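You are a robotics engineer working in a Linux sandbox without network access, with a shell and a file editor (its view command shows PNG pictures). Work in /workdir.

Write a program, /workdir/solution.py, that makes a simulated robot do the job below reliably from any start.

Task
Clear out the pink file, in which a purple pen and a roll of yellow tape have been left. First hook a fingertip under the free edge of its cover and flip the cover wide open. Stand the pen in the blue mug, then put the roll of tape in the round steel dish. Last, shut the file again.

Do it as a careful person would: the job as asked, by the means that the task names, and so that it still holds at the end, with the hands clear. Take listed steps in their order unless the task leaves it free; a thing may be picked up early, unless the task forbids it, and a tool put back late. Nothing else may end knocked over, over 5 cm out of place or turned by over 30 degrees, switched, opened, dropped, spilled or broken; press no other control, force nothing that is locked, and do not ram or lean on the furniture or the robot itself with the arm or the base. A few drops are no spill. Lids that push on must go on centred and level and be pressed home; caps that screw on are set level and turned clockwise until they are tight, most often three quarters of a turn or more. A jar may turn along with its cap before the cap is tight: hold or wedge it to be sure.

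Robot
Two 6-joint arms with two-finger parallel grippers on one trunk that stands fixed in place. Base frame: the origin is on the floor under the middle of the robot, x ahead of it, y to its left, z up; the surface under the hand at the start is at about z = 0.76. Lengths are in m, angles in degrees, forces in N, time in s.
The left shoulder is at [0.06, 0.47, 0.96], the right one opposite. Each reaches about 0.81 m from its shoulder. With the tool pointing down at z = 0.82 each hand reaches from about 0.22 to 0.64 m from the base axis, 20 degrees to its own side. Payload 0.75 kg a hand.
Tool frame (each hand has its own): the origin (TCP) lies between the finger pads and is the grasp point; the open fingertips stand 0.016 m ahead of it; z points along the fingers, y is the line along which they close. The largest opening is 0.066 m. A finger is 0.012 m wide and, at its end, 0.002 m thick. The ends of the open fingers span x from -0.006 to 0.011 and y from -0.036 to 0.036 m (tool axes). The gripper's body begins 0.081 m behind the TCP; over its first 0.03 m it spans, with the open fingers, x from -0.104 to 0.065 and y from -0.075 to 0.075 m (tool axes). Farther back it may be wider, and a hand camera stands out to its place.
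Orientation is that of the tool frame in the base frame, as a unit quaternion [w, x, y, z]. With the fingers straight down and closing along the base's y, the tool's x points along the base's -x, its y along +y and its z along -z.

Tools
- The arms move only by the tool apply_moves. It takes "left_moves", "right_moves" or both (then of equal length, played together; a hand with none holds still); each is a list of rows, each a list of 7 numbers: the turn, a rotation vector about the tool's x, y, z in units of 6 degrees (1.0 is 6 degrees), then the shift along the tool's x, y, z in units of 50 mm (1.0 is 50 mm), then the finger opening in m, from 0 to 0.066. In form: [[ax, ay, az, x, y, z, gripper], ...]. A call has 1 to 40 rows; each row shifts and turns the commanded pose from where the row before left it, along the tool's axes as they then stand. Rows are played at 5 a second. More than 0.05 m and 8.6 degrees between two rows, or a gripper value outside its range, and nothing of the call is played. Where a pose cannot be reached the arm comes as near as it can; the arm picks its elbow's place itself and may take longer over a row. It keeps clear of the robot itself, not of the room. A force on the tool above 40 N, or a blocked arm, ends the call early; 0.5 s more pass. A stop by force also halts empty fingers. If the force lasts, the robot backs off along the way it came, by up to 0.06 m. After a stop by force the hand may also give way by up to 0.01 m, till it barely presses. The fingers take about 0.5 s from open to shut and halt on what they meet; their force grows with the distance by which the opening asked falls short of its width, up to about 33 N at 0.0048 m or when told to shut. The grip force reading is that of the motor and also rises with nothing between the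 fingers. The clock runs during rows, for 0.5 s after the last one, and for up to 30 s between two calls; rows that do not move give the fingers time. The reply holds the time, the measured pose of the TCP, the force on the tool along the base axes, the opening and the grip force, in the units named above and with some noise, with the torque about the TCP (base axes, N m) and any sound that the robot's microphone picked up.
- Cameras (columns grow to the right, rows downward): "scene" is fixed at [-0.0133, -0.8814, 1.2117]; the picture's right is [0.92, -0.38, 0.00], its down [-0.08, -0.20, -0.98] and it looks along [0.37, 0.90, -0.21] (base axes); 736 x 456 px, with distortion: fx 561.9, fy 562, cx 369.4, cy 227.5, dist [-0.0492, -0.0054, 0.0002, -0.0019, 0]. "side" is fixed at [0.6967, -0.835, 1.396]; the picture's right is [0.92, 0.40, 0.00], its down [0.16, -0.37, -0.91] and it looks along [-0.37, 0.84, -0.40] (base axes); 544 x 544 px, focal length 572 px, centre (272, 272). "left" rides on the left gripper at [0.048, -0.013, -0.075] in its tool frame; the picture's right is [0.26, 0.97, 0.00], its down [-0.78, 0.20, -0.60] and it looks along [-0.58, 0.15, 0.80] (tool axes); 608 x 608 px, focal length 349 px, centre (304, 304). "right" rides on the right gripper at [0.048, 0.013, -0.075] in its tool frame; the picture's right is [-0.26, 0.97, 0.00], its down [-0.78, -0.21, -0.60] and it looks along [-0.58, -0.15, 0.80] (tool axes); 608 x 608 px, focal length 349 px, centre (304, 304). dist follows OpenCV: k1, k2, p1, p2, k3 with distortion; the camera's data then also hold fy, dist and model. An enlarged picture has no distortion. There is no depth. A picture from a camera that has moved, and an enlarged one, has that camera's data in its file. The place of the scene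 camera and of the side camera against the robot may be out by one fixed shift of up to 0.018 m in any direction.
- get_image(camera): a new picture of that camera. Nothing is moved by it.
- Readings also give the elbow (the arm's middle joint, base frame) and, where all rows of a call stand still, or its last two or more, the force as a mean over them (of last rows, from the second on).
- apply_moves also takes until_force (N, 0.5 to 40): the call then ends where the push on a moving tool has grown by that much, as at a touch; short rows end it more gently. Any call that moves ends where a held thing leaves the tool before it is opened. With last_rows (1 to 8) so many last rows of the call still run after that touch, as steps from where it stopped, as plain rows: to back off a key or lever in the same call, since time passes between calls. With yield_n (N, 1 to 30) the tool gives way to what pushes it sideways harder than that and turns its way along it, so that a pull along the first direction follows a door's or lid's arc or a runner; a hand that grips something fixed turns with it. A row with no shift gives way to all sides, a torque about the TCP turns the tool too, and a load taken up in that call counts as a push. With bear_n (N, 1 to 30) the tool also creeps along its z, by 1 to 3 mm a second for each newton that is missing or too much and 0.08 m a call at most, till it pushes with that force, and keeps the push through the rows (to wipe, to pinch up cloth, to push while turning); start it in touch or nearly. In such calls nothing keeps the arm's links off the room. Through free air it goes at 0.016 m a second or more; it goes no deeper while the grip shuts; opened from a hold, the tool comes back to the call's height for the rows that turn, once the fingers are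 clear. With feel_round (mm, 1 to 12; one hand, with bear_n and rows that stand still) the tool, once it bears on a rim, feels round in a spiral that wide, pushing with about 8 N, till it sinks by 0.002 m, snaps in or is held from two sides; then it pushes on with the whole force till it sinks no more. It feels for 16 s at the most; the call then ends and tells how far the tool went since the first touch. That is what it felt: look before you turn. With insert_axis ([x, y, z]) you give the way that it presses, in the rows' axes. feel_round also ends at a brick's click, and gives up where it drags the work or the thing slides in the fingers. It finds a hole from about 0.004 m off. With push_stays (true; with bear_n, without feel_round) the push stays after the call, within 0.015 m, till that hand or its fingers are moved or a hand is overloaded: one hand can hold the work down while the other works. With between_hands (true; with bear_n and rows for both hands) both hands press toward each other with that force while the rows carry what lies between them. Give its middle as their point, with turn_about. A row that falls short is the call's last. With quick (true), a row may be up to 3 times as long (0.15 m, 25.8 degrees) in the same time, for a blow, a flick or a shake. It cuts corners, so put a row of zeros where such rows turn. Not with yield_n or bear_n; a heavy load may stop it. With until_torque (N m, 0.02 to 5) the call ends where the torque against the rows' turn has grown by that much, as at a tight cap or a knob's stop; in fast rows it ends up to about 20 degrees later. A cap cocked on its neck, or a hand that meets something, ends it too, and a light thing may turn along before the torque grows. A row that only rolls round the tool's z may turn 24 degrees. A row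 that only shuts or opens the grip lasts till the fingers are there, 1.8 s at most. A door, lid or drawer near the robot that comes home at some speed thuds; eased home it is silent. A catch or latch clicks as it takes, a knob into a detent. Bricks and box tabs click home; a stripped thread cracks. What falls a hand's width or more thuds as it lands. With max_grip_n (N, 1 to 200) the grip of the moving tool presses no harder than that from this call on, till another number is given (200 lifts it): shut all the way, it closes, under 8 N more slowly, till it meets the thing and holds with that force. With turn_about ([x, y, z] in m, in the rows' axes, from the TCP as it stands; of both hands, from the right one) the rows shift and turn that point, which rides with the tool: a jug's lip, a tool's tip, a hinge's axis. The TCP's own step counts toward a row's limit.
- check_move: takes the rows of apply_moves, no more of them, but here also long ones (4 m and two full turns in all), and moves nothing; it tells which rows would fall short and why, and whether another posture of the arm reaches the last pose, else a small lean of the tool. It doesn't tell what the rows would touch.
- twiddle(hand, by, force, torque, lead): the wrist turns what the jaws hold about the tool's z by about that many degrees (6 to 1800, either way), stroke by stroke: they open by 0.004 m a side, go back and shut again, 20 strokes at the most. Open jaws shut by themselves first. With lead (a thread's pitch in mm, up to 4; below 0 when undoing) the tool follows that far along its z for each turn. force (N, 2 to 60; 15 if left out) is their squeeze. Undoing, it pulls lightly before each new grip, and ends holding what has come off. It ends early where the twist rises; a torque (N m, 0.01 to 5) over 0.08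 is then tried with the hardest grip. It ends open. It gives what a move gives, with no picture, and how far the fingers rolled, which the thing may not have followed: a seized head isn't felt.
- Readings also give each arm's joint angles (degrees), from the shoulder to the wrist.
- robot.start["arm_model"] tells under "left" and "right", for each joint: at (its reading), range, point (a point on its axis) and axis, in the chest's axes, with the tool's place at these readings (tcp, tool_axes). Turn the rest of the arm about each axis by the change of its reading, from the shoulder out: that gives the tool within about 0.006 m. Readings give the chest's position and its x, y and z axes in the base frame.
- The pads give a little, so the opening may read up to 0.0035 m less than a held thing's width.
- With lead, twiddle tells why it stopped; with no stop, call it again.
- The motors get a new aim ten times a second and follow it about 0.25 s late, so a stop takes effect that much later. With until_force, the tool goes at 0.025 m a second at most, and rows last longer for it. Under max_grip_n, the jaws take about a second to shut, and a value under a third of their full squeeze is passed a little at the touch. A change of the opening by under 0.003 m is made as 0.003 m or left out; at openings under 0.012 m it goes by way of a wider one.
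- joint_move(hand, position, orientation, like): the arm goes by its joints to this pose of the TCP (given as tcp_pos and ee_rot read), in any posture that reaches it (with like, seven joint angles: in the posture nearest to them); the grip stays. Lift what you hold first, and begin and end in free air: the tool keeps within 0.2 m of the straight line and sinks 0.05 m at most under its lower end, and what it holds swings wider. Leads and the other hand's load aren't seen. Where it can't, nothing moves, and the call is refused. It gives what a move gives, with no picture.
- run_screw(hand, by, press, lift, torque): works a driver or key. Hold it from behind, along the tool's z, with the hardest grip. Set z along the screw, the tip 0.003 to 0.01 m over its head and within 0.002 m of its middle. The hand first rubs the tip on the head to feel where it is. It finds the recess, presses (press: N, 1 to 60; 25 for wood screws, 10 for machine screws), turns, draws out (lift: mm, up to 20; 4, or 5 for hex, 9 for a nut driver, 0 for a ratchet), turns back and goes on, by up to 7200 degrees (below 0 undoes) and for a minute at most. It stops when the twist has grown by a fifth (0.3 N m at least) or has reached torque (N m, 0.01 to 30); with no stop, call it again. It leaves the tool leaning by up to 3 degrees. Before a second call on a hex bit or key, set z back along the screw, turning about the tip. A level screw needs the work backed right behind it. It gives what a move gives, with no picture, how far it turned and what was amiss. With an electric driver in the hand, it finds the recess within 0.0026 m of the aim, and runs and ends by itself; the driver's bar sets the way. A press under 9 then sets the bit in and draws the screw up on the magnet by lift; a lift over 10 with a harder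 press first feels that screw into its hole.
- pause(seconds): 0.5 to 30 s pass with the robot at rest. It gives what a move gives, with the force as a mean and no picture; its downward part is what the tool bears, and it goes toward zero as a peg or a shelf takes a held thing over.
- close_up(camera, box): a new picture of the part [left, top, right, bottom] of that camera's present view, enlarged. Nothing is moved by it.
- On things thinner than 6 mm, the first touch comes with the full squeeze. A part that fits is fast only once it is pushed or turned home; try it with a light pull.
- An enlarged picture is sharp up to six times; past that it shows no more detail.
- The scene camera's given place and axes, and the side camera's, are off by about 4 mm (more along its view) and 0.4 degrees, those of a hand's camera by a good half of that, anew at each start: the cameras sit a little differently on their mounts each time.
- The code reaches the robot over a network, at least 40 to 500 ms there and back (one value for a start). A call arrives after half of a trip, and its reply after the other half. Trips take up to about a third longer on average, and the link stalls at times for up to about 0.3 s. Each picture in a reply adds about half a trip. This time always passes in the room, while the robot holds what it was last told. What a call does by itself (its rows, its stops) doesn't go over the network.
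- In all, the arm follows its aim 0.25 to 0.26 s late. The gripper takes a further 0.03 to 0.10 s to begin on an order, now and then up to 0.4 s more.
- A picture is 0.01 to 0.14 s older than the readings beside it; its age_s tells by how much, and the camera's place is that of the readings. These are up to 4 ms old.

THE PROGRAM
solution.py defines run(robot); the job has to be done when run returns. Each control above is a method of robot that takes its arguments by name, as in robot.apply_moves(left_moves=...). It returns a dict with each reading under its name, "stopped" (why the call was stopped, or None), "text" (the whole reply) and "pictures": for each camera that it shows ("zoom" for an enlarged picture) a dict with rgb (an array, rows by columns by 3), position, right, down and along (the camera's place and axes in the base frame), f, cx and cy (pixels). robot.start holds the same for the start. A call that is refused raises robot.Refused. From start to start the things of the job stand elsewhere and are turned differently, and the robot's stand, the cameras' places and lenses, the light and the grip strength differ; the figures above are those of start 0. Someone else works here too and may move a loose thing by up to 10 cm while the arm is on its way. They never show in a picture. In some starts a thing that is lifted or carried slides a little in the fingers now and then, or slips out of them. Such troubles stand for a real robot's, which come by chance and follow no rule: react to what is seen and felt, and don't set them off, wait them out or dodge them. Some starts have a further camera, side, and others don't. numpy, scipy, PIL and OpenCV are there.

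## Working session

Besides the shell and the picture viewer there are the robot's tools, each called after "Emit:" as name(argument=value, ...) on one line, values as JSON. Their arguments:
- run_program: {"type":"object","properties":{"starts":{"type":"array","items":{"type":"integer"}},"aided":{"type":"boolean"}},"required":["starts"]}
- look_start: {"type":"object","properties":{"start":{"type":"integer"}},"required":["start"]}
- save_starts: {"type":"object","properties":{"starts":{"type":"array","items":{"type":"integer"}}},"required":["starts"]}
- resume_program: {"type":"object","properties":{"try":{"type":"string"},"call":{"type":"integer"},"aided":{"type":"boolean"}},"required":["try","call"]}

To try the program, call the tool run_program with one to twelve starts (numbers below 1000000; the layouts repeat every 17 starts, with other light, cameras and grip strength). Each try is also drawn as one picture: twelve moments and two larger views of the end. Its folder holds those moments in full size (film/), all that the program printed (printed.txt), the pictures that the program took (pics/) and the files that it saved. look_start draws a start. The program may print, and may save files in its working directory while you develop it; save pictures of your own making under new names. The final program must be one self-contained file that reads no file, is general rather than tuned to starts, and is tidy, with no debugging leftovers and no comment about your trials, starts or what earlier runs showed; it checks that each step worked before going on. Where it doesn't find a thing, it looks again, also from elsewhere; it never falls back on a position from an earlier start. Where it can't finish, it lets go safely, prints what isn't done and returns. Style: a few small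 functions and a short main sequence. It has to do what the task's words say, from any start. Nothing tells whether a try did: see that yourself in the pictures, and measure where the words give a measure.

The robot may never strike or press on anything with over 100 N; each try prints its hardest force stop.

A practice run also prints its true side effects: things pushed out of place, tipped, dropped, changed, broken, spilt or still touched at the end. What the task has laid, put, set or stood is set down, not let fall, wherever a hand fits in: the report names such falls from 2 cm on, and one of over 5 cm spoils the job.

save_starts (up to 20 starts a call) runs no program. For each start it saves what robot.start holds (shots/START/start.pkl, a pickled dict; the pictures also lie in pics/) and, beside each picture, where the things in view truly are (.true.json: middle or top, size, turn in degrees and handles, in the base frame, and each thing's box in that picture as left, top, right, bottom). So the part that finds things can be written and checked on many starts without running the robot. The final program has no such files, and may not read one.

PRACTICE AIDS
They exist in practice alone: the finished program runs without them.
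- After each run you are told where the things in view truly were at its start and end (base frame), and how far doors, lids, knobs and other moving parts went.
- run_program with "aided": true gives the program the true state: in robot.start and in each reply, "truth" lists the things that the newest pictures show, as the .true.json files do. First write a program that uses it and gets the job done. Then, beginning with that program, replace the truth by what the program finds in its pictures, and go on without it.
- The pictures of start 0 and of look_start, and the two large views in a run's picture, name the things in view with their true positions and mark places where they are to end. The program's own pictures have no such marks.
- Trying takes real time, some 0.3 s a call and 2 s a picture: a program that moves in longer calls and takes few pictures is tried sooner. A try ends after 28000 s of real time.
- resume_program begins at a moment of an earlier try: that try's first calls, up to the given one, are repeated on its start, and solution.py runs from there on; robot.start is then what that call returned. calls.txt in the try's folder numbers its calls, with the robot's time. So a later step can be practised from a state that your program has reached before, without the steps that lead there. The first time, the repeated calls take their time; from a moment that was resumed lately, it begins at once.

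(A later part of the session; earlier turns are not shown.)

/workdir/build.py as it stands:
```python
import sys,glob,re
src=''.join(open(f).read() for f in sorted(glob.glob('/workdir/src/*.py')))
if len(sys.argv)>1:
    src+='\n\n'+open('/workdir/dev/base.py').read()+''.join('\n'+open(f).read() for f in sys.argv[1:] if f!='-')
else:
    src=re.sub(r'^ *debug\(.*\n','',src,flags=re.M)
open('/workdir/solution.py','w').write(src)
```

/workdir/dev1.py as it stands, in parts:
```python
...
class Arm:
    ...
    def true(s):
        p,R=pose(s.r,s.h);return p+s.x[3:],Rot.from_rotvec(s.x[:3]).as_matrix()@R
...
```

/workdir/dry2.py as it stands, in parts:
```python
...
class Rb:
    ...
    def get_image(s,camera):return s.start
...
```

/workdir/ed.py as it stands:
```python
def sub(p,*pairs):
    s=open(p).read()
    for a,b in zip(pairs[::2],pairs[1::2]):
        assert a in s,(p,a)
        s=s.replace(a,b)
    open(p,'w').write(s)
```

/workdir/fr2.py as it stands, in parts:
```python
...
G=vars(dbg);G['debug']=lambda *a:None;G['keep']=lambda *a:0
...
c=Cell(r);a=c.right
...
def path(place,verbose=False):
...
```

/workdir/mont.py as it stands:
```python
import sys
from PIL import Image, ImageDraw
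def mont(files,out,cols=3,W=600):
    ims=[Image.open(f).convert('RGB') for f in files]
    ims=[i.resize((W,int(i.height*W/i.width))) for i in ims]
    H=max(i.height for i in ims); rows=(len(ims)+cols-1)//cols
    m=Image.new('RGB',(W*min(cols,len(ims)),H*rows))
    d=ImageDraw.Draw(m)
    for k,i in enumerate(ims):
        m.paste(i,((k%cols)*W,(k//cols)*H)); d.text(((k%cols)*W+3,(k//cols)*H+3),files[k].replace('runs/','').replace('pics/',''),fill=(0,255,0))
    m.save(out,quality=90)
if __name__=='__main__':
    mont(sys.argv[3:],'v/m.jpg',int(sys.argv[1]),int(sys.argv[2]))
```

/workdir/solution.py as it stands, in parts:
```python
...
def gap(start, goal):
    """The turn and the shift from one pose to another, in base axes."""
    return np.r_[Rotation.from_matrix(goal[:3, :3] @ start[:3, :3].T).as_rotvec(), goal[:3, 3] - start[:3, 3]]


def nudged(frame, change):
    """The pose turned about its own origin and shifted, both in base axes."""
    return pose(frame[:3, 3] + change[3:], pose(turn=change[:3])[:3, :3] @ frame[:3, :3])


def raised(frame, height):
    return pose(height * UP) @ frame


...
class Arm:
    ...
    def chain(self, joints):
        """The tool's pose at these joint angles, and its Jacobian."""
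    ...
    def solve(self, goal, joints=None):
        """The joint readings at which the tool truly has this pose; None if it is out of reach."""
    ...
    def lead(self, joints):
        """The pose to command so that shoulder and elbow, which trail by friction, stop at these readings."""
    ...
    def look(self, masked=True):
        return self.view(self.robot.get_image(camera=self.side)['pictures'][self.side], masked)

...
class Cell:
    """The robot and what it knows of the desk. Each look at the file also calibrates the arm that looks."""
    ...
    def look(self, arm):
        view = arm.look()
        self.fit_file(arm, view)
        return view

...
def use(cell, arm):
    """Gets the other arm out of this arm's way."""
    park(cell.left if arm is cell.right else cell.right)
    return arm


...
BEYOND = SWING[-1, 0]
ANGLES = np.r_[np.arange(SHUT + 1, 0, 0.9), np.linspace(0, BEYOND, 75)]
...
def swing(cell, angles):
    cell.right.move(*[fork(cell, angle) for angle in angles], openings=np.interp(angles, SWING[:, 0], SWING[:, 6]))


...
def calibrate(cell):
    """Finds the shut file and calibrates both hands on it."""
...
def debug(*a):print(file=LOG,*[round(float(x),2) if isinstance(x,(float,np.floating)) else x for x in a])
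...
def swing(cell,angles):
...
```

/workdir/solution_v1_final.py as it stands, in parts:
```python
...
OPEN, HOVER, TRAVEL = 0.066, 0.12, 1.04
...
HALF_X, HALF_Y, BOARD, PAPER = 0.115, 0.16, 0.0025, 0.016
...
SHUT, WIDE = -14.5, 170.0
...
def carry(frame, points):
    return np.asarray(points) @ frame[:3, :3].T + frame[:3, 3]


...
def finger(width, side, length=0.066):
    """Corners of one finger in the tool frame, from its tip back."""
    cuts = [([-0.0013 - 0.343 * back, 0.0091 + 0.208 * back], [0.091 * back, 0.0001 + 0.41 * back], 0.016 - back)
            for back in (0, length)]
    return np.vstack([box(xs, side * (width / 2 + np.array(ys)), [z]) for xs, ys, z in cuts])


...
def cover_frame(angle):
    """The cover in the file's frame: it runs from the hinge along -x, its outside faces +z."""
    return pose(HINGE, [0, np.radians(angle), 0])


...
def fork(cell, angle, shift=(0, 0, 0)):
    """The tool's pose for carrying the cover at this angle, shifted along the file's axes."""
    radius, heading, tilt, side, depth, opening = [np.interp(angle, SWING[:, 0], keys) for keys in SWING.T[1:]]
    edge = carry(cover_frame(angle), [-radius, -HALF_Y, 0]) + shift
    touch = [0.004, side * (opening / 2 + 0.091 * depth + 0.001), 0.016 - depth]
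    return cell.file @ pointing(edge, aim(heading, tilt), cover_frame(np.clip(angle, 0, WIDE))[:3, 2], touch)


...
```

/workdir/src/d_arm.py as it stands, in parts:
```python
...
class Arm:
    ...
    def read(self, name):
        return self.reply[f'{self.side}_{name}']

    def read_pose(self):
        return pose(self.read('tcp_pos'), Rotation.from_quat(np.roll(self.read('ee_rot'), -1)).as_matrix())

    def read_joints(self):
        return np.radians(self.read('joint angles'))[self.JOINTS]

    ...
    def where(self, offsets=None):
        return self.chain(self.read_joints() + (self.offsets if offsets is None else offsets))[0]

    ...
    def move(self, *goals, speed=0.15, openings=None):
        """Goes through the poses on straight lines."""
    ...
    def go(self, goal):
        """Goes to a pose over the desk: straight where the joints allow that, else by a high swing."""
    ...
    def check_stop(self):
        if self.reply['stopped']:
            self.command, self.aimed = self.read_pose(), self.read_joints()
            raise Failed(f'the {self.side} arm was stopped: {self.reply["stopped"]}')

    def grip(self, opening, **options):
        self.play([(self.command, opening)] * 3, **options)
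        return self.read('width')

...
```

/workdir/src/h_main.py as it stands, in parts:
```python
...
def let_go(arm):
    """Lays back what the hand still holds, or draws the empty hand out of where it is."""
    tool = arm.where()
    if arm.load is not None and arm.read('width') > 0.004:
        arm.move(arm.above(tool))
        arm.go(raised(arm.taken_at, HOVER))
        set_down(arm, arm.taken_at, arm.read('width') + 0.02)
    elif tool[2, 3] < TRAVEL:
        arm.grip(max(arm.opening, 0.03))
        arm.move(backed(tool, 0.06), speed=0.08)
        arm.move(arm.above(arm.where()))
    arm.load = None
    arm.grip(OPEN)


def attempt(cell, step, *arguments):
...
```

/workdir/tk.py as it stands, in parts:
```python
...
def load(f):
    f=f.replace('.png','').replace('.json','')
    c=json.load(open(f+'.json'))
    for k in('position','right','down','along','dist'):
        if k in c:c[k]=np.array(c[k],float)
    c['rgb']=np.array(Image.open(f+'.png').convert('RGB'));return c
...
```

```bash
cd /workdir && cat > fr3.py <<'E'
from fr2 import *
base=G['SWING'].copy()
def setp(rows):
    G['SWING']=np.vstack([base[:5],rows]);G['BEYOND']=rows[-1][0]
    G['ANGLES']=np.r_[np.arange(SHUT + 1, 0, 0.9), np.linspace(0, G['BEYOND'], 78)]
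def geom():
    # clearance of the two fingers to the cover at the path's angle, lower finger to spine, and to resting cover at entry
    c.place=np.array([0.37,0.2,0]);out=[]
    for ang in [95,105,115,125,135,145,155,165,170,G['BEYOND']]:
        w=np.interp(ang,G['SWING'][:,0],G['SWING'][:,6]);T=np.linalg.inv(c.file)@fork(c,ang)
        row=[ang]
        for side in(-1,1):
            P=carry(T,np.vstack([finger(w,side,L)[4:] for L in np.arange(0,0.066,0.001)]))
            P=P[P[:,1]>-HALF_Y]
            Q=carry(np.linalg.inv(cover_frame(min(ang,WIDE))),P)
            row+=[1000*(Q[:,2]*side).min(),1000*(P[:,1].max()+HALF_Y),-1000*Q[:,0].max()]
        out.append(row)
    print('  ang | inner finger: clear, depth, min radius | outer finger: clear, depth, min radius');print(np.array(out))
C={'now':base[5:].tolist(),
'A':[(95,0.11,76,73,0,0.042,0.036),(115,0.085,70,72,1,0.04,0.036),(135,0.065,63,72,1,0.037,0.042),(WIDE,0.05,58,72,1,0.034,0.05),(190,0.05,58,72,1,0.034,OPEN)],
'B':[(95,0.10,74,73,0,0.040,0.036),(115,0.08,68,72,1,0.038,0.038),(135,0.062,60,72,1,0.036,0.044),(WIDE,0.05,54,72,1,0.034,0.05),(190,0.05,54,72,1,0.034,OPEN)],
}
if __name__=='__main__':
  for k,rows in C.items():
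    setp(rows);print('==',k);geom()
    for p in [(0.374,0.206,0),(0.375,0.209,0.035),(0.375,0.215,0.06),(0.38,0.225,0.1),(0.37,0.21,-0.06),(0.37,0.15,0),(0.37,-0.15,0)]:print(p,path(p))
E
python3 fr3.py
```

```text
== now
  ang | inner finger: clear, depth, min radius | outer finger: clear, depth, min radius
[[ 95.    6.7  44.8  88.3  21.4  36.   93.2]
 [105.   13.8  49.2  80.5  10.1  37.6  87.5]
 [115.   20.8  54.9  71.8  -1.9  40.7  81. ]
 [125.   21.9  55.6  66.4  -1.3  39.3  75.8]
 [135.   24.1  55.8  61.5  -1.   38.   70.1]
 [145.   27.4  55.7  56.1  -1.7  37.4  64.2]
 [155.   31.8  54.4  50.6  -2.3  36.7  58.1]
 [165.   37.1  51.9  44.5  -2.6  35.8  51.8]
 [170.   40.   50.3  41.2  -2.6  35.3  48.9]
 [185.   37.1  55.1  40.5  15.5  35.3  46.5]]
(0.374, 0.206, 0) elbow min 53 J5 21 J6 -43..145 F 35.7 step 6.7 low(far) 45
(0.375, 0.209, 0.035) elbow min 45 J5 24 J6 -40..154 F 42.7 step 5.9 low(far) 45
(0.375, 0.215, 0.06) fail at 185.0 [ 39.2  33.7  85.5 106.5  35.7 141.4]
(0.38, 0.225, 0.1) fail at 185.0 [ 38.9  37.9  77.8  99.4  37.1 148.5]
(0.37, 0.21, -0.06) elbow min 62 J5 17 J6 -50..132 F 30.4 step 9.0 low(far) 45
(0.37, 0.15, 0) elbow min 70 J5 21 J6 -52..132 F 27.0 step 6.5 low(far) 45
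(0.37, -0.15, 0) elbow min 102 J5 36 J6 -65..122 F 18.9 step 4.6 low(far) 45
== A
  ang | inner finger: clear, depth, min radius | outer finger: clear, depth, min radius
[[ 95.    6.7  44.8  88.3  21.4  36.   93.2]
 [105.   13.3  48.5  73.   10.   36.3  80.4]
 [115.   19.8  53.7  56.8  -1.6  38.5  66.7]
 [125.   19.2  55.   47.   -1.1  36.   56.6]
 [135.   20.1  56.1  37.9  -1.7  34.2  46.3]
 [145.   23.2  55.7  34.5  -3.   33.6  41. ]
 [155.   27.6  53.9  30.9  -4.   32.8  35.3]
 [165.   33.3  50.6  26.2  -4.5  31.9  29.3]
 [170.   36.4  48.6  23.4  -4.6  31.4  26.2]
 [190.   34.1  54.1  23.4  12.5  31.4  23.2]]
(0.374, 0.206, 0) elbow min 63 J5 20 J6 -43..124 F 29.9 step 6.7 low(far) 47
(0.375, 0.209, 0.035) elbow min 58 J5 20 J6 -40..136 F 32.7 step 5.9 low(far) 47
(0.375, 0.215, 0.06) elbow min 52 J5 20 J6 -37..146 F 36.4 step 5.4 low(far) 47
(0.38, 0.225, 0.1) fail at 190.0 [ 43.4  32.7  85.9 113.2  24.3 139.7]
(0.37, 0.21, -0.06) elbow min 69 J5 17 J6 -50..106 F 27.3 step 9.0 low(far) 47
(0.37, 0.15, 0) elbow min 79 J5 21 J6 -52..116 F 24.2 step 6.5 low(far) 47
(0.37, -0.15, 0) elbow min 108 J5 36 J6 -65..116 F 17.4 step 4.7 low(far) 47
== B
  ang | inner finger: clear, depth, min radius | outer finger: clear, depth, min radius
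[[ 95.    5.7  43.2  78.6  21.3  33.2  84.1]
 [105.   13.1  47.4  65.5  10.   33.8  73.8]
 [115.   20.6  53.3  51.6  -1.6  36.2  62.4]
 [125.   19.6  55.3  43.2  -0.9  34.   53. ]
 [135.   20.2  57.   35.5  -2.3  32.7  43.2]
 [145.   22.9  56.1  33.5  -3.9  32.3  38.2]
 [155.   27.2  53.6  30.9  -5.2  31.7  32.6]
 [165.   32.7  49.7  27.   -5.8  30.9  26.7]
 [170.   35.9  47.3  24.5  -5.7  30.4  23.9]
 [190.   33.5  52.7  25.   11.4  30.4  20.9]]
(0.374, 0.206, 0) elbow min 64 J5 17 J6 -43..111 F 29.6 step 6.7 low(far) 47
(0.375, 0.209, 0.035) elbow min 59 J5 16 J6 -40..124 F 32.2 step 5.9 low(far) 47
(0.375, 0.215, 0.06) elbow min 53 J5 16 J6 -37..137 F 35.6 step 5.4 low(far) 47
(0.38, 0.225, 0.1) fail at 190.0 [ 44.7  32.2  86.7 123.1  20.4 132.3]
(0.37, 0.21, -0.06) no start
(0.37, 0.15, 0) elbow min 79 J5 21 J6 -52..108 F 24.0 step 6.5 low(far) 47
(0.37, -0.15, 0) elbow min 109 J5 36 J6 -65..113 F 17.1 step 4.7 low(far) 47
```

```bash
cd /workdir && python3 - <<'E'
from ed import sub
sub('src/d_arm.py',
"""    def grip(self, opening, **options):""",
"""    def reset_command(self):
        \"\"\"Commands the pose that the arm reads, since after a stop the commanded one is only roughly known.\"\"\"
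        command, joints = self.read_pose(), self.read_joints()
        self.reply = self.robot.joint_move(hand=self.side, position=list(self.read('tcp_pos')),
                                           orientation=list(self.read('ee_rot')), like=list(self.read('joint angles')))
        self.command, self.aimed = command, joints
        self.check_stop()

    def grip(self, opening, **options):""")
sub('src/h_main.py',
"""    arm.load = None
    arm.grip(OPEN)
""",
"""    arm.load = None
    arm.grip(OPEN)
    arm.reset_command()
""")
E
cat > dev/margin.py <<'E'
BASE=SWING.copy()
VAR={'now':BASE[5:].tolist(),
'A':[(95,0.11,76,73,0,0.042,0.036),(115,0.085,70,72,1,0.04,0.036),(135,0.065,63,72,1,0.037,0.042),(WIDE,0.05,58,72,1,0.034,0.05),(190,0.05,58,72,1,0.034,OPEN)]}
def run(robot):
    global SWING,BEYOND
    cell=Cell(robot);calibrate(cell);arm=use(cell,cell.right)
    home=np.array([0.374,0.206,0.0])
    def f(a,s=(0,0,0)):return raised(fork(cell,a,s),0.045)
    cell.place=home.copy()
    arm.go(f(BEYOND,[-0.08,-0.08,0.08]))
    for name,step in(('now',2.5),('now',1.0),('A',2.5),('A',1.0)):
        SWING=np.vstack([BASE[:5],VAR[name]]);BEYOND=SWING[-1,0]
        for d in (0,0.012,0.024,0.036,0.048):
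            cell.place=home+[0,d,0]
            try:
                arm.move(f(BEYOND,[-0.02,-0.055,0.01]));arm.move(f(BEYOND),speed=0.06)
                debug('ENTRY',name,step,d*1000,gap(f(BEYOND),arm.where())[3:]*1000,'elbow',np.degrees(arm.read_joints()[2]),'F',np.array(arm.read('force')))
                arm.move(*[f(a) for a in np.arange(BEYOND,110,-step)])
                debug('  OK',np.array(arm.read('force')))
            except OutOfReach as e:
                debug('  REACH',e);break
            except Failed as e:
                debug('  STOP',arm.reply['text'][:140].replace('\n',' '),'F',np.array(arm.read('force')),'elbow',np.degrees(arm.read_joints()[2]))
                try:
                    arm.move(f(110,[-0.03,-0.06,0.02]));debug('   before reset',gap(f(110,[-0.03,-0.06,0.02]),arm.where())[3:]*1000)
                    arm.reset_command()
                    debug('   text',arm.reply['text'][:200].replace('\n',' '))
                    arm.move(f(110,[-0.03,-0.06,0.06]));debug('   after reset',gap(f(110,[-0.03,-0.06,0.06]),arm.where())[3:]*1000)
                except Exception as e2:debug('   EXC',repr(e2))
                break
E
python3 build.py dev/margin.py && python3 -m py_compile solution.py
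```

```text
(no output)
```

Emit:
run_program(starts=[1010], aided=true)

```text
start 1010: the program ran to its end; ended at 292 s after 82 calls; force stops 0; side effects: none; picture: runs/029_start1010/film.png
truly, at the start (base frame, m): file cover middle [0.371, 0.2, 0.807], turned to -14.5 degrees (shut -15.0, open 170.0); mug blue top [0.345, 0.544, 0.767], turned -159.0 degrees; insulating tape middle [0.435, 0.105, 0.785], turned -90.0 degrees; parts dish top [0.355, -0.119, 0.774], turned -1.0 degrees; spiral notebook middle [0.31, -0.36, 0.765], turned 6.0 degrees; mug middle [0.328, 0.538, 0.807], turned -159.0 degrees; lever arch file middle [0.37, 0.2, 0.797], turned -180.0 degrees
truly, at the end (base frame, m): file cover middle [0.371, 0.2, 0.807], turned to -14.5 degrees (shut -15.0, open 170.0); mug blue top [0.345, 0.544, 0.767], turned -159.0 degrees; insulating tape middle [0.435, 0.105, 0.785], turned -90.0 degrees; parts dish top [0.355, -0.119, 0.774], turned -1.0 degrees; left monitor power button middle [0.725, 0.05, 0.894], slid to -0.0 (shut 0.0, open 0.002); lever arch file middle [0.37, 0.2, 0.797], turned -180.0 degrees; monitor middle [0.785, 0.314, 1.014], turned -91.0 degrees; steel parts dish middle [0.355, -0.119, 0.781], turned -1.0 degrees; mug middle [0.328, 0.538, 0.807], turned -159.0 degrees; polystyrene block middle [0.945, -0.01, 0.798], turned -90.0 degrees
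truly, parts that move: file cover turns from -15 (shut) to 170 (open) degrees: -14.5 at the start, -14.5 to -14.5 on the way, -14.5 at the end; left monitor power button slides from 0 (shut) to 2 (open) mm: -0 at the start, -0 to -0 on the way, -0 at the end
```

```bash
cd /workdir && grep -E "ENTRY|OK|REACH|STOP|reset|text|EXC" runs/029_start1010/log.txt | cut -c1-230
```

```text
ENTRY now 2.5 0 [ 3.1 -1.5  6.2] elbow 54.7 F [-15.9 -14.6   5.6]
  OK [18.7 16.1 -6.8]
ENTRY now 2.5 12.0 [ 4.5 -2.1  6.6] elbow 50.1 F [-15.3 -15.6   6.4]
  OK [18.6 17.7 -6.3]
ENTRY now 2.5 24.0 [3.1 0.1 4.1] elbow 44.5 F [-16.1 -15.3   6.9]
  OK [18.6 18.6 -6.8]
ENTRY now 2.5 36.0 [ 3.5 -2.3  5.7] elbow 39.6 F [-15.7 -16.2   8. ]
  OK [20.7 19.4 -6.8]
  REACH the right arm cannot follow its path
ENTRY now 1.0 0 [ 3.3 -2.   6.2] elbow 54.6 F [-16.  -14.9   6.1]
  OK [18.3 17.3 -6.2]
ENTRY now 1.0 12.0 [ 2.5 -0.7  6.2] elbow 50.3 F [-16.4 -15.5   6.4]
  OK [17.9 19.1 -6.9]
ENTRY now 1.0 24.0 [ 3.6 -1.2  7.5] elbow 45.2 F [-14.8 -15.1   7.1]
  OK [15.1 15.8 -6.5]
ENTRY now 1.0 36.0 [ 5.  -0.9  6.4] elbow 38.3 F [-15.8 -15.6   7.9]
  OK [19.9 19.6 -7.4]
  REACH the right arm cannot follow its path
ENTRY A 2.5 0 [7.4 0.3 7.9] elbow 62.4 F [-11.  -14.9   7.2]
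  OK [11.6 12.1 -7.9]
ENTRY A 2.5 12.0 [ 7.3 -0.6  7.8] elbow 58.9 F [ -9.2 -13.1   8.7]
  OK [15.5 16.8 -7. ]
ENTRY A 2.5 24.0 [6.1 1.  7.9] elbow 54.5 F [ -8.8 -12.6   8.5]
  OK [14.2 15.9 -9.4]
ENTRY A 2.5 36.0 [6.1 1.  7.8] elbow 49.8 F [ -9.  -11.4  10.3]
  OK [14.3 14.9 -8. ]
ENTRY A 2.5 48.0 [ 6.1 -0.4  7.3] elbow 45.0 F [-7.4 -9.5 10.7]
  REACH the right arm cannot follow its path
ENTRY A 1.0 0 [6.  0.1 7.6] elbow 63.0 F [-11.6 -14.7   6.8]
  OK [10.1 11.7 -7.2]
ENTRY A 1.0 12.0 [6.6 0.7 8. ] elbow 58.7 F [-10.  -14.1   7.7]
  OK [10.  11.1 -9.5]
ENTRY A 1.0 24.0 [ 7.6 -0.9  9.4] elbow 54.8 F [ -8.9 -13.4   8.4]
  OK [14.8 16.2 -7.4]
ENTRY A 1.0 36.0 [ 7.1 -1.3  9. ] elbow 50.3 F [ -8.6 -11.8   9.6]
  OK [ 8.4  9.8 -8.4]
ENTRY A 1.0 48.0 [ 6.5 -1.7  9.7] elbow 45.7 F [ -8.3 -10.   10.8]
  REACH the right arm cannot follow its path
```

```bash
cd /workdir && python3 - <<'E'
import pickle,numpy as np
s=pickle.load(open('shots/1010/start.pkl','rb'))
am={h:{k:np.array(v).tolist() for k,v in s['arm_model'][h].items()} for h in('left','right')}
open('dev/resume_head.py','w').write(f'''
AM={am!r}
def resumed(robot):
    st=robot.start
    st.setdefault('arm_model',AM)
    pics=dict(st.get('pictures') or {{}})
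    for h in('left','right'):
        if h not in pics:pics[h]=robot.get_image(camera=h)['pictures'][h]
    st['pictures']=pics
    cell=Cell(robot);arm=cell.right
    arm.offsets=np.radians([-0.3,-0.4,0.5,1.9,-2.6,-2.3]);cell.place=np.array([0.3739,0.2062,0.0]);cell.angle=WIDE
    j=arm.solve(fork(cell,BEYOND),arm.read_joints())
    arm.aimed=j.copy();arm.way=np.array([1,1,-1,1,1,1.0]);arm.command=arm.chain(arm.lead(j))[0]
    debug('resumed',gap(fork(cell,BEYOND),arm.where())*1000,np.degrees(arm.read_joints()),np.array(arm.read('force')))
    return cell,arm
def state(arm,tag):
    debug(tag,'t',arm.reply['clock'],'tcp',arm.where()[:3,3]*1000,'J',np.degrees(arm.read_joints()),'F',np.array(arm.read('force')),'T',np.array(arm.read('ft_torque'))*100,'w',arm.read('width')*1000,'ff',arm.read('finger_force'),[(t['name'],t.get('now',t.get('centre'))) for t in arm.reply.get('truth',[]) if 'file' in t['name']])
''')
open('dev/r1.py','w').write('''
def run(robot):
    cell,arm=resumed(robot)
    try:swing(cell,ANGLES[::-1][:34])
    except Failed as e:debug('STOP',arm.reply['text'])
    state(arm,'end')
    for c in('right','side','scene'):
        try:robot.get_image(camera=c)
        except Exception as e:debug(e)
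''')
E
python3 build.py dev/resume_head.py dev/r1.py && python3 -m py_compile solution.py
```

```text
(no output)
```

Emit:
resume_program(try="026_start1010", call=122, aided=true)

```text
start 1010: the program ran to its end; ended at 198 s after 6 calls; force stops 1, the hardest at 40 N; side effects: pink file cover is still touched; picture: runs/030_start1010/film.png
truly, at the start (base frame, m): file cover middle [0.371, 0.2, 0.807], turned to -14.5 degrees (shut -15.0, open 170.0); mug blue top [0.345, 0.544, 0.767], turned -159.0 degrees; insulating tape middle [0.435, 0.105, 0.785], turned -90.0 degrees; parts dish top [0.355, -0.119, 0.774], turned -1.0 degrees; spiral notebook middle [0.31, -0.36, 0.765], turned 6.0 degrees; mug middle [0.328, 0.538, 0.807], turned -159.0 degrees; lever arch file middle [0.37, 0.2, 0.797], turned -180.0 degrees
truly, at the end (base frame, m): file cover middle [0.6, 0.197, 0.86], turned to 167.8 degrees (shut -15.0, open 170.0); pen middle [0.348, 0.536, 0.826], turned 81.0 degrees; mug blue top [0.345, 0.544, 0.767], turned -159.0 degrees; insulating tape middle [0.358, -0.12, 0.783], turned -61.0 degrees; parts dish top [0.355, -0.119, 0.774], turned -1.0 degrees; left monitor power button middle [0.725, 0.05, 0.894], slid to -0.0 (shut 0.0, open 0.002); lever arch file middle [0.372, 0.201, 0.797], turned 179.0 degrees; steel parts dish middle [0.355, -0.119, 0.781], turned -1.0 degrees; mug middle [0.328, 0.538, 0.807], turned -159.0 degrees; monitor middle [0.785, 0.314, 1.014], turned -91.0 degrees; polystyrene block middle [0.945, -0.01, 0.798], turned -90.0 degrees
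truly, parts that move: file cover turns from -15 (shut) to 170 (open) degrees: -14.5 at the start, -14.5 to 170 on the way, 167.8 at the end; left monitor power button slides from 0 (shut) to 2 (open) mm: -0 at the start, -0 to -0 on the way, -0 at the end
```

```bash
cd /workdir && grep -vE "^look" runs/030_start1010/log.txt | cut -c1-600; ls runs/030_start1010/pics; python3 - <<'E'
import glob
from mont import mont
fs=sorted(glob.glob('runs/030_start1010/pics/*.png'))[-3:]
print(fs);mont(fs,'v/m.jpg',3,600)
E
```

```text
resumed [ -2.6 -19.   -7.9   3.7  -5.8   8. ] [ 40.6  61.7  54.6 107.7  30.3 142.1] [-16.2 -14.5   8.1]
   truth pen [348. 536. 826.] 81.0 63 tcp right [556.4  69.6 866.2] t 197.9
   truth mug blue [345. 544. 767.] -159.0 None tcp right [556.4  69.6 866.2] t 197.9
   truth insulating tape [ 358. -120.  783.] -61.0 0 tcp right [556.4  69.6 866.2] t 197.9
   truth parts dish [ 355. -119.  774.] -1.0 None tcp right [556.4  69.6 866.2] t 197.9
   truth lever arch file [372. 200. 797.] 179.0 0 tcp right [556.4  69.6 866.2] t 197.9
STOP clock: 197.9
left_tcp_pos: [0.3015, 0.4916, 1.1532]
left_ee_rot: [0.016, 0.01, 0.999, -0.034]
left_force: [-0.4, -0.8, -1.9]
left_ft_torque: [-0.04, -0.32, -0.02]
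left_width: 0.0655
left_finger_force: 0.1
left_joint angles: [-8.6, -20.4, 0.0, 92.8, 4.3, 106.3, -8.6]
left_elbow: [0.0121, 0.4627, 1.2619]
right_tcp_pos: [0.5452, 0.076, 0.8651]
right_ee_rot: [-0.555, 0.804, 0.034, 0.213]
right_force: [4.1, 3.0, -0.6]
right_ft_torque: [-0.21, -0.03, -0.29]
right_width: 0.0479
right_finger_force: 0.9
right_joint angles: [40.7, 60.5, 0.0, 55.6, 101.5, 29.9, 133.4]
right_elbow: [0.28, -0.2811, 1.0561]
right joints allow a turn about the tool's z of: [40.0, -310.0]
chest position: [0.0001, 0.0001, 0.96]
chest axes: [[1.0, 0.0, 0.0], [0.0, 1.0, 0.0], [0.0, 0.0, 1.0]]
stops so far: 1, the hardest at 40 N
stopped in row 15 (right hand): the force on the tool passed its limit at 40 N (the readings are from after the stop); the commanded pose is now the measured one
end t 197.9 tcp [556.4  69.6 866.2] J [ 40.7  60.5  55.6 101.5  29.9 133.4] F [ 4.1  3.  -0.6] T [-21.  -3. -29.] w 47.9 ff 0.9 [('file cover', 168.0), ('lever arch file', [0.372, 0.2, 0.797])]
148_left.json
148_left.png
149_right.json
149_right.png
151_right.json
151_right.png
153_side.json
153_side.png
154_scene.json
154_scene.png
['runs/030_start1010/pics/151_right.png', 'runs/030_start1010/pics/153_side.png', 'runs/030_start1010/pics/154_scene.png']
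```

View /workdir/v/m.jpg

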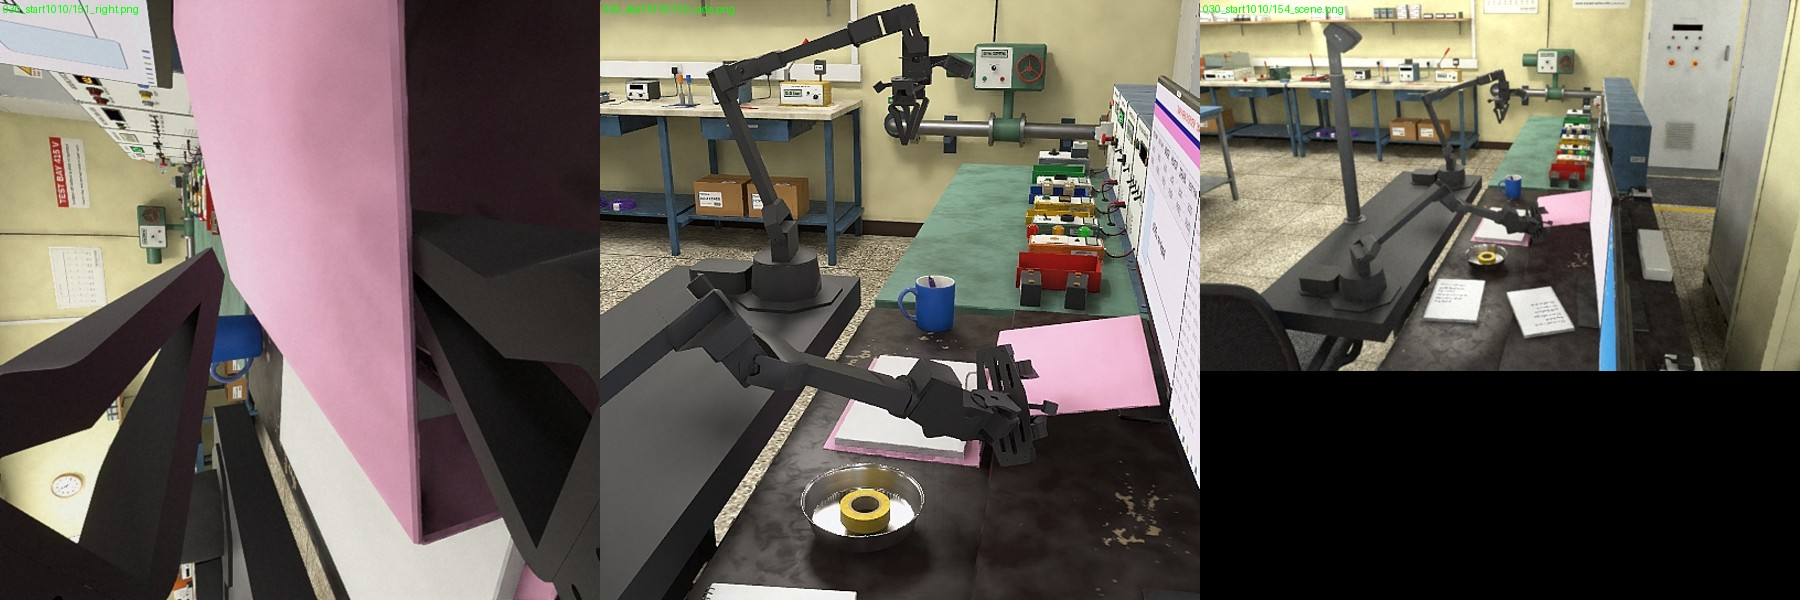

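```bash
cd /workdir && python3 - <<'E'
import json,glob
seen=set()
for f in glob.glob('shots/1010/pics/*.true.json')+glob.glob('shots/*/pics/*.true.json'):
    d=json.load(open(f));d=d if isinstance(d,list) else d.get('things',d)
    for t in d:
        if ('monitor' in t['name'] or 'file' in t['name']) and (t['name'],) not in seen:
            seen.add((t['name'],));print(f,t)
E
cat > dev/r1.py <<'E'
def run(robot):
    cell,arm=resumed(robot)
    debug([t for t in arm.reply.get('truth',[]) if 'monitor' in t['name']])
    A=ANGLES[::-1]
    for k in range(0,24,2):
        try:swing(cell,A[k:k+2])
        except Failed as e:debug('STOP');break
        robot.get_image(camera='side')
        state(arm,f'{A[k+1]:.1f}')
        if k in(4,10):robot.close_up(camera='side',box=[440,250,544,400])
E
python3 build.py dev/resume_head.py dev/r1.py && python3 -m py_compile solution.py
```

```text
shots/1010/pics/000_side.true.json {'name': 'file cover', 'centre': [0.371, 0.2, 0.807], 'handles': [[0.257, 0.2, 0.778]], 'moves': 'turns', 'axis': [0.0, 1.0, 0.0], 'pivot': [0.484, 0.2, 0.836], 'now': -14.5, 'shut_open': [-15.0, 170.0], 'box': [202, 299, 362, 399]}
shots/1010/pics/000_side.true.json {'name': 'lever arch file', 'centre': [0.37, 0.2, 0.797], 'size': [0.23, 0.32, 0.075], 'yaw': -180.0, 'tilt': 0, 'foot_top_z': [0.76, 0.835], 'box': [201, 301, 362, 424]}
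shots/245/pics/000_side.true.json {'name': 'monitor', 'centre': [0.785, 0.314, 1.014], 'size': [0.616, 0.2, 0.476], 'yaw': -91.0, 'tilt': 0, 'foot_top_z': [0.776, 1.252], 'box': [365, 83, 544, 355]}
```

Emit:
resume_program(try="026_start1010", call=122, aided=true)

```text
start 1010: the program ran to its end; ended at 209 s after 28 calls; force stops 0; side effects: pink file cover is still touched; picture: runs/031_start1010/film.png
truly, at the start (base frame, m): file cover middle [0.371, 0.2, 0.807], turned to -14.5 degrees (shut -15.0, open 170.0); mug blue top [0.345, 0.544, 0.767], turned -159.0 degrees; insulating tape middle [0.435, 0.105, 0.785], turned -90.0 degrees; parts dish top [0.355, -0.119, 0.774], turned -1.0 degrees; spiral notebook middle [0.31, -0.36, 0.765], turned 6.0 degrees; mug middle [0.328, 0.538, 0.807], turned -159.0 degrees; lever arch file middle [0.37, 0.2, 0.797], turned -180.0 degrees
truly, at the end (base frame, m): file cover middle [0.558, 0.2, 0.929], turned to 127.1 degrees (shut -15.0, open 170.0); pen middle [0.348, 0.536, 0.826], turned 81.0 degrees; mug blue top [0.345, 0.544, 0.767], turned -159.0 degrees; insulating tape middle [0.358, -0.12, 0.783], turned -61.0 degrees; parts dish top [0.355, -0.119, 0.774], turned -1.0 degrees; left monitor power button middle [0.725, 0.05, 0.894], slid to -0.0 (shut 0.0, open 0.002); lever arch file middle [0.373, 0.201, 0.797], turned 180.0 degrees; steel parts dish middle [0.355, -0.119, 0.781], turned -1.0 degrees; monitor middle [0.785, 0.314, 1.014], turned -91.0 degrees; mug middle [0.328, 0.538, 0.807], turned -159.0 degrees; polystyrene block middle [0.945, -0.01, 0.798], turned -90.0 degrees
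truly, parts that move: file cover turns from -15 (shut) to 170 (open) degrees: -14.5 at the start, -14.5 to 170 on the way, 127.1 at the end; left monitor power button slides from 0 (shut) to 2 (open) mm: -0 at the start, -0 to -0 on the way, -0 at the end
```

```bash
cd /workdir && grep -vE "^look|   truth" runs/031_start1010/log.txt | cut -c1-260; ls runs/031_start1010/pics | grep png | tr '\n' ' '; python3 - <<'E'
import glob
from mont import mont
fs=sorted(glob.glob('runs/031_start1010/pics/*zoom*.png'))
print(fs);mont(fs,'v/m.jpg',2,500)
E
```

```text
resumed [ -2.6 -19.   -7.9   3.7  -5.8   8. ] [ 40.6  61.7  54.6 107.7  30.3 142.1] [-16.2 -14.5   8.1]
[{'name': 'left monitor power button', 'centre': [0.725, 0.05, 0.894], 'handles': [[0.722, 0.05, 0.894]], 'moves': 'slides', 'axis': [1.0, -0.02, 0.0], 'now': -0.0, 'shut_open': [0.0, 0.002]}, {'name': 'monitor', 'centre': [0.785, 0.314, 1.014], 'size': [0.616
182.5 t 195.5 tcp [563.4  71.1 871.1] J [ 40.6  61.5  54.3 106.9  30.  143.2] F [ 2.3  0.9 -7.7] T [-5. -4.  1.] w 63.0 ff 0.1 [('file cover', 170.0), ('lever arch file', [0.373, 0.201, 0.797])]
177.5 t 197.1 tcp [561.7  70.  870.1] J [ 40.6  61.1  55.  106.4  30.  143.6] F [ 18.9  17.7 -12.5] T [-8. -7. -4.] w 57.1 ff 0.6 [('file cover', 170.0), ('lever arch file', [0.372, 0.201, 0.797])]
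172.5 t 198.7 tcp [560.8  69.2 869. ] J [ 40.6  60.9  55.5 106.5  30.  143.2] F [ 20.2  18.  -16.3] T [20. -7. 19.] w 53.5 ff 1.1 [('file cover', 170.0), ('lever arch file', [0.372, 0.2, 0.797])]
167.5 t 199.9 tcp [559.4  69.  869.2] J [ 40.6  60.6  55.7 105.   30.  142.5] F [  6.7   6.8 -14.4] T [ 7. -3.  9.] w 50.7 ff 1.6 [('file cover', 167.3), ('lever arch file', [0.372, 0.2, 0.797])]
162.5 t 201.0 tcp [557.9  70.3 870.7] J [ 40.7  60.4  55.4 102.7  29.9 139.8] F [  4.    2.9 -15.3] T [18.  0. -5.] w 48.2 ff 1.4 [('file cover', 165.5), ('lever arch file', [0.373, 0.201, 0.797])]
157.5 t 202.0 tcp [557.7  70.7 873.1] J [ 40.7  60.2  55.2 101.5  29.9 136.2] F [ 10.5   8.5 -16.9] T [26. 14. 13.] w 48.2 ff 1.3 [('file cover', 163.5), ('lever arch file', [0.373, 0.201, 0.797])]
152.5 t 203.3 tcp [555.3  71.4 883.8] J [ 40.8  58.8  55.9 100.2  30.  131.8] F [ 20.3  16.5 -14. ] T [ 11.   7. -16.] w 45.4 ff 0.8 [('file cover', 153.0), ('lever arch file', [0.373, 0.201, 0.797])]
147.5 t 204.3 tcp [552.6  72.1 889.6] J [ 40.9  57.9  56.2  97.8  30.1 128.7] F [ 16.  14. -15.] T [22. 13.  6.] w 45.4 ff 0.7 [('file cover', 148.4), ('lever arch file', [0.373, 0.201, 0.797])]
142.5 t 205.5 tcp [550.3  71.1 896.1] J [ 41.   56.6  57.4  97.5  29.9 123.1] F [ 20.7  16.7 -14.3] T [-1. -7. -3.] w 42.6 ff 1.3 [('file cover', 142.3), ('lever arch file', [0.373, 0.201, 0.797])]
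137.5 t 206.7 tcp [546.2  71.1 901.6] J [ 41.2  55.4  58.5  96.7  29.9 118.3] F [ 19.   15.9 -13. ] T [ 2.  0. 10.] w 42.6 ff 1.2 [('file cover', 138.0), ('lever arch file', [0.373, 0.201, 0.797])]
132.5 t 208.2 tcp [542.1  71.5 908.3] J [ 41.4  54.2  59.5  96.1  30.  112.8] F [ 16.9  14.7 -12.2] T [ -1.   1. -37.] w 39.8 ff 1.4 [('file cover', 132.3), ('lever arch file', [0.373, 0.201, 0.797])]
127.5 t 209.3 tcp [537.2  71.1 914.5] J [ 41.6  52.8  60.9  95.7  30.1 107.8] F [ 19.7  16.8 -10.6] T [-7. -2. -2.] w 39.8 ff 0.2 [('file cover', 127.3), ('lever arch file', [0.373, 0.201, 0.797])]
149_left.png 150_right.png 152_side.png 154_side.png 156_side.png 157_zoom.png 159_side.png 161_side.png 163_side.png 164_zoom.png 167_side.png 169_side.png 171_side.png 173_side.png 175_side.png 177_side.png ['runs/031_start1010/pics/157_zoom.png', 'runs/031_start1010/pics/164_zoom.png']
```

View /workdir/v/m.jpg

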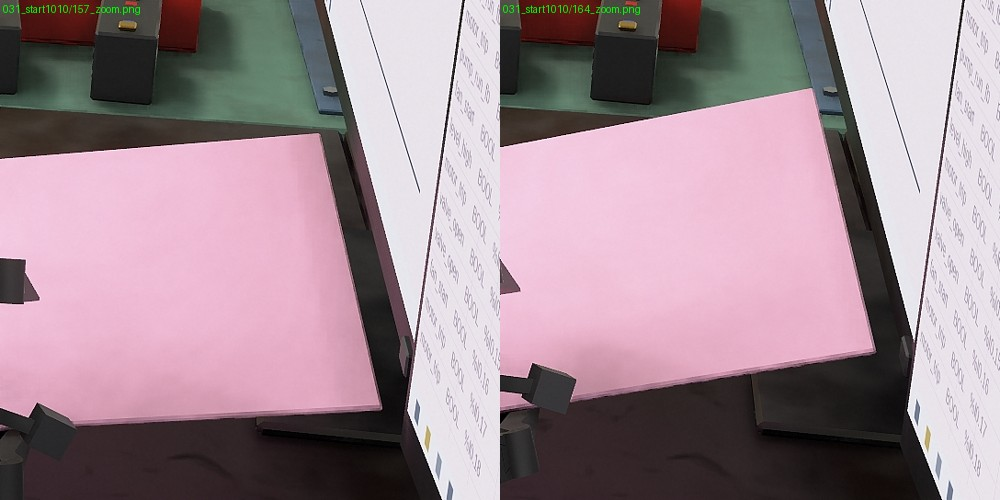

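```bash
cd /workdir && cat > dev/r1.py <<'E'
BASE=SWING.copy()
V0=(95,0.11,76,73,0,0.042,0.036)
VAR={'now':BASE[5:].tolist(),
'A':[V0,(115,0.085,70,72,1,0.04,0.036),(135,0.065,63,72,1,0.037,0.042),(WIDE,0.05,58,72,1,0.034,0.05),(190,0.05,58,72,1,0.034,OPEN)],
'M':[V0,(115,0.09,70,72,1,0.04,0.036),(135,0.073,63,72,1,0.037,0.042),(WIDE,0.06,57,73,1,0.034,0.05),(188,0.06,57,73,1,0.034,OPEN)],
'H':[V0,(115,0.1,70,72,1,0.04,0.036),(135,0.085,62,72,1,0.037,0.042),(WIDE,0.07,55,74,1,0.034,0.05),(185,0.07,55,74,1,0.034,OPEN)]}
def run(robot):
    global SWING,BEYOND
    cell,arm=resumed(robot)
    arm.mount=nudged(arm.mount,np.r_[0,0,0,0.0006,0.0016,-0.0021])
    cell.spread=np.diag(np.r_[0.002,0.002,0.01,np.radians([0.3]*12)]**2)
    for step in(2.5,4,6,1.5):
      for name in VAR:
        arm.move(fork(cell,BEYOND,[-0.02,-0.055,0.01]),speed=0.08)
        SWING=np.vstack([BASE[:5],VAR[name]]);BEYOND=SWING[-1,0]
        arm.move(fork(cell,BEYOND,[-0.04,-0.07,0.06]))
        arm.move(fork(cell,BEYOND,[-0.02,-0.055,0.01]))
        cell.look(arm)
        arm.move(fork(cell,BEYOND),speed=0.06)
        A=np.arange(BEYOND,124,-step)
        try:
            swing(cell,A);state(arm,f'RES {name} {step} OK')
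            swing(cell,np.linspace(A[-1],BEYOND,26))
        except Failed as e:
            state(arm,f'RES {name} {step} STOP {str(e)[26:45]}')
            arm.grip(OPEN);arm.reset_command()
            arm.move(fork(cell,BEYOND),speed=0.03)
            debug('RES    after reset',gap(fork(cell,BEYOND),arm.where())[3:]*1000)
E
python3 build.py dev/resume_head.py dev/r1.py && python3 -m py_compile solution.py
```

```text
(no output)
```

Emit:
resume_program(try="026_start1010", call=122, aided=true)

```text
start 1010: the program ran to its end; ended at 455 s after 129 calls; force stops 6, the hardest at 40 N; side effects: none; picture: runs/032_start1010/film.png
truly, at the start (base frame, m): file cover middle [0.371, 0.2, 0.807], turned to -14.5 degrees (shut -15.0, open 170.0); mug blue top [0.345, 0.544, 0.767], turned -159.0 degrees; insulating tape middle [0.435, 0.105, 0.785], turned -90.0 degrees; parts dish top [0.355, -0.119, 0.774], turned -1.0 degrees; spiral notebook middle [0.31, -0.36, 0.765], turned 6.0 degrees; mug middle [0.328, 0.538, 0.807], turned -159.0 degrees; lever arch file middle [0.37, 0.2, 0.797], turned -180.0 degrees
truly, at the end (base frame, m): file cover middle [0.598, 0.222, 0.856], turned to 170.0 degrees (shut -15.0, open 170.0); pen middle [0.348, 0.536, 0.826], turned 81.0 degrees; mug blue top [0.345, 0.544, 0.767], turned -159.0 degrees; insulating tape middle [0.358, -0.12, 0.783], turned -61.0 degrees; parts dish top [0.355, -0.119, 0.774], turned -1.0 degrees; left monitor power button middle [0.725, 0.05, 0.894], slid to -0.0 (shut 0.0, open 0.002); lever arch file middle [0.369, 0.22, 0.797], turned -179.0 degrees; steel parts dish middle [0.355, -0.119, 0.781], turned -1.0 degrees; monitor middle [0.785,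 0.314, 1.014], turned -91.0 degrees; mug middle [0.328, 0.538, 0.807], turned -159.0 degrees; polystyrene block middle [0.945, -0.01, 0.798], turned -90.0 degrees
truly, parts that move: file cover turns from -15 (shut) to 170 (open) degrees: -14.5 at the start, -14.5 to 170 on the way, 170 at the end; left monitor power button slides from 0 (shut) to 2 (open) mm: -0 at the start, -0 to -0 on the way, -0 at the end
```

```bash
cd /workdir && grep -E "RES|truth lever|sound" runs/032_start1010/log.txt | cut -c1-250
```

```text
   truth lever arch file [373. 201. 797.] 179.0 0 tcp right [540.5  18.6 875.8] t 195.9
RES now 2.5 STOP  stopped in row 15  t 203.3 tcp [555.2  67.5 863.1] J [ 40.4  60.3  56.1 100.3  30.  133.6] F [-7.9 -7.2  2.4] T [ 0. -6. 21.] w 45.1 ff 1.1 [('file cover', 169.0), ('lever arch file', [0.373, 0.201, 0.797])]
RES    after reset [ 1.4 -1.6 -0.8]
RES A 2.5 OK t 219.6 tcp [518.5  73.5 889.6] J [ 44.4  51.5  67.9 111.8  24.9  90.6] F [ 16.   16.5 -12.7] T [ -9.  11. -34.] w 39.5 ff 0.5 [('file cover', 125.7), ('lever arch file', [0.375, 0.202, 0.797])]
   truth lever arch file [372. 204. 797.] 179.0 0 tcp right [544.4  71.7 855.6] t 225.4
RES M 2.5 OK t 236.9 tcp [522.4  73.7 894.5] J [ 44.3  51.5  66.8 109.2  24.5  93.8] F [ 14.6  15.9 -11.7] T [-14.   5. -24.] w 39.2 ff 0.7 [('file cover', 126.8), ('lever arch file', [0.373, 0.205, 0.797])]
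RES H 2.5 OK t 253.8 tcp [527.9  76.6 903.8] J [ 44.4  51.7  64.5 104.4  23.5  98.8] F [ 14.   15.8 -12.4] T [ -6.   7. -36.] w 39.5 ff 0.7 [('file cover', 125.4), ('lever arch file', [0.372, 0.206, 0.797])]
   truth lever arch file [371. 207. 797.] 180.0 0 tcp right [564.   73.8 857.7] t 259.6
RES now 4 OK t 269.7 tcp [530.2  77.5 908. ] J [ 42.6  53.4  60.7  95.9  29.5 105.2] F [15.  12.5 -9.8] T [-16.  -5. -29.] w 37.5 ff 0.3 [('file cover', 125.3), ('lever arch file', [0.372, 0.208, 0.797])]
   truth lever arch file [373. 210. 797.] -179.0 0 tcp right [519.1  76.  887.7] t 285.6
RES A 4 OK t 285.6 tcp [519.1  76.  887.7] J [ 45.   52.1  67.1 112.3  24.1  91.4] F [ 16.9  17.2 -13.3] T [-4. -1.  6.] w 38.6 ff 0.6 [('file cover', 126.3), ('lever arch file', [0.373, 0.21, 0.797])]
   truth lever arch file [370. 211. 797.] 180.0 0 tcp right [544.5  76.8 856.3] t 291.4
RES M 4 OK t 301.2 tcp [525.3  78.7 890.2] J [ 45.1  52.9  64.8 109.4  22.9  97.1] F [ 15.3  16.6 -14.4] T [ -4.  10. -40.] w 39.8 ff 1.0 [('file cover', 129.2), ('lever arch file', [0.372, 0.213, 0.797])]
   truth lever arch file [371. 214. 797.] -180.0 0 tcp right [554.6  76.9 855.9] t 307.0
RES H 4 STOP  stopped in row 11  t 315.2 tcp [552.2  78.1 860. ] J [ 45.5  58.9  58.8 121.5  17.2 118.1] F [-2.7 -6.1  1. ] T [ 3. -9. 18.] w 47.3 ff 0.1 [('file cover', 170.0), ('lever arch file', [0.371, 0.213, 0.797])]
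RES    after reset [ 1.3 -2.  -2.4]
RES now 6 OK t 328.5 tcp [534.7  84.9 907. ] J [ 42.9  55.7  56.4  92.2  29.6 109.6] F [ 19.8  16.3 -12. ] T [19. 12. 11.] w 40.3 ff 0.4 [('file cover', 127.0), ('lever arch file', [0.372, 0.214, 0.797])]
RES A 6 STOP  stopped in row 11  t 342.7 tcp [533.5  81.6 849.9] J [ 45.9  58.3  61.2 116.   19.7 112.6] F [-6.2 -7.   1.9] T [15. -1. 24.] w 42.0 ff 0.1 [('file cover', 170.0), ('lever arch file', [0.37, 0.214, 0.797])]
RES    after reset [ 2.1 -1.2 -1.1]
RES M 6 STOP  stopped in row 10  t 356.3 tcp [543.   81.8 852.1] J [ 45.5  59.4  58.8 114.6  18.9 118.6] F [-5.2 -8.5  2.8] T [  8. -10.  27.] w 44.8 ff 0.0 [('file cover', 170.0), ('lever arch file', [0.37, 0.214, 0.797])]
RES    after reset [ 1.7 -1.1 -1.2]
RES H 6 STOP  stopped in row 8 ( t 369.5 tcp [554.8  83.2 857.8] J [ 45.5  60.6  55.9 116.8  16.9 122.3] F [-6.2 -9.7  4.1] T [17. -4. 29.] w 43.4 ff 0.0 [('file cover', 170.0), ('lever arch file', [0.369, 0.213, 0.797])]
RES    after reset [ 0.9 -1.  -0.7]
RES now 1.5 OK t 389.6 tcp [534.   83.5 908. ] J [ 43.   55.1  57.4  93.1  29.5 108.7] F [ 20.1  16.8 -10.6] T [-3. -2.  7.] w 39.2 ff 0.7 [('file cover', 127.1), ('lever arch file', [0.37, 0.214, 0.797])]
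RES A 1.5 OK t 411.2 tcp [523.5  83.2 886.7] J [ 45.4  53.8  63.8 109.1  23.3  94.4] F [ 16.   17.1 -12.3] T [-16.  -2. -24.] w 39.5 ff 0.9 [('file cover', 128.9), ('lever arch file', [0.371, 0.216, 0.797])]
   truth lever arch file [369. 217. 797.] -180.0 0 tcp right [546.8  82.3 854.4] t 417.1
RES M 1.5 OK t 432.6 tcp [525.9  84.4 894.3] J [ 45.4  53.6  62.7 105.8  23.2  97.3] F [ 17.1  17.9 -12.7] T [-19.  -3. -28.] w 38.9 ff 0.6 [('file cover', 126.7), ('lever arch file', [0.37, 0.219, 0.797])]
   truth lever arch file [369. 220. 797.] -179.0 0 tcp right [557.3  83.2 855.5] t 438.4
RES H 1.5 STOP  stopped in row 26  t 449.6 tcp [556.9  87.5 860.5] J [ 45.7  61.3  53.7 110.1  16.4 126.8] F [-1.4 -1.2  1. ] T [-11.  -9.  -1.] w 46.5 ff 0.1 [('file cover', 170.0), ('lever arch file', [0.369, 0.22, 0.797])]
RES    after reset [ 1.4 -1.4 -0.7]
```

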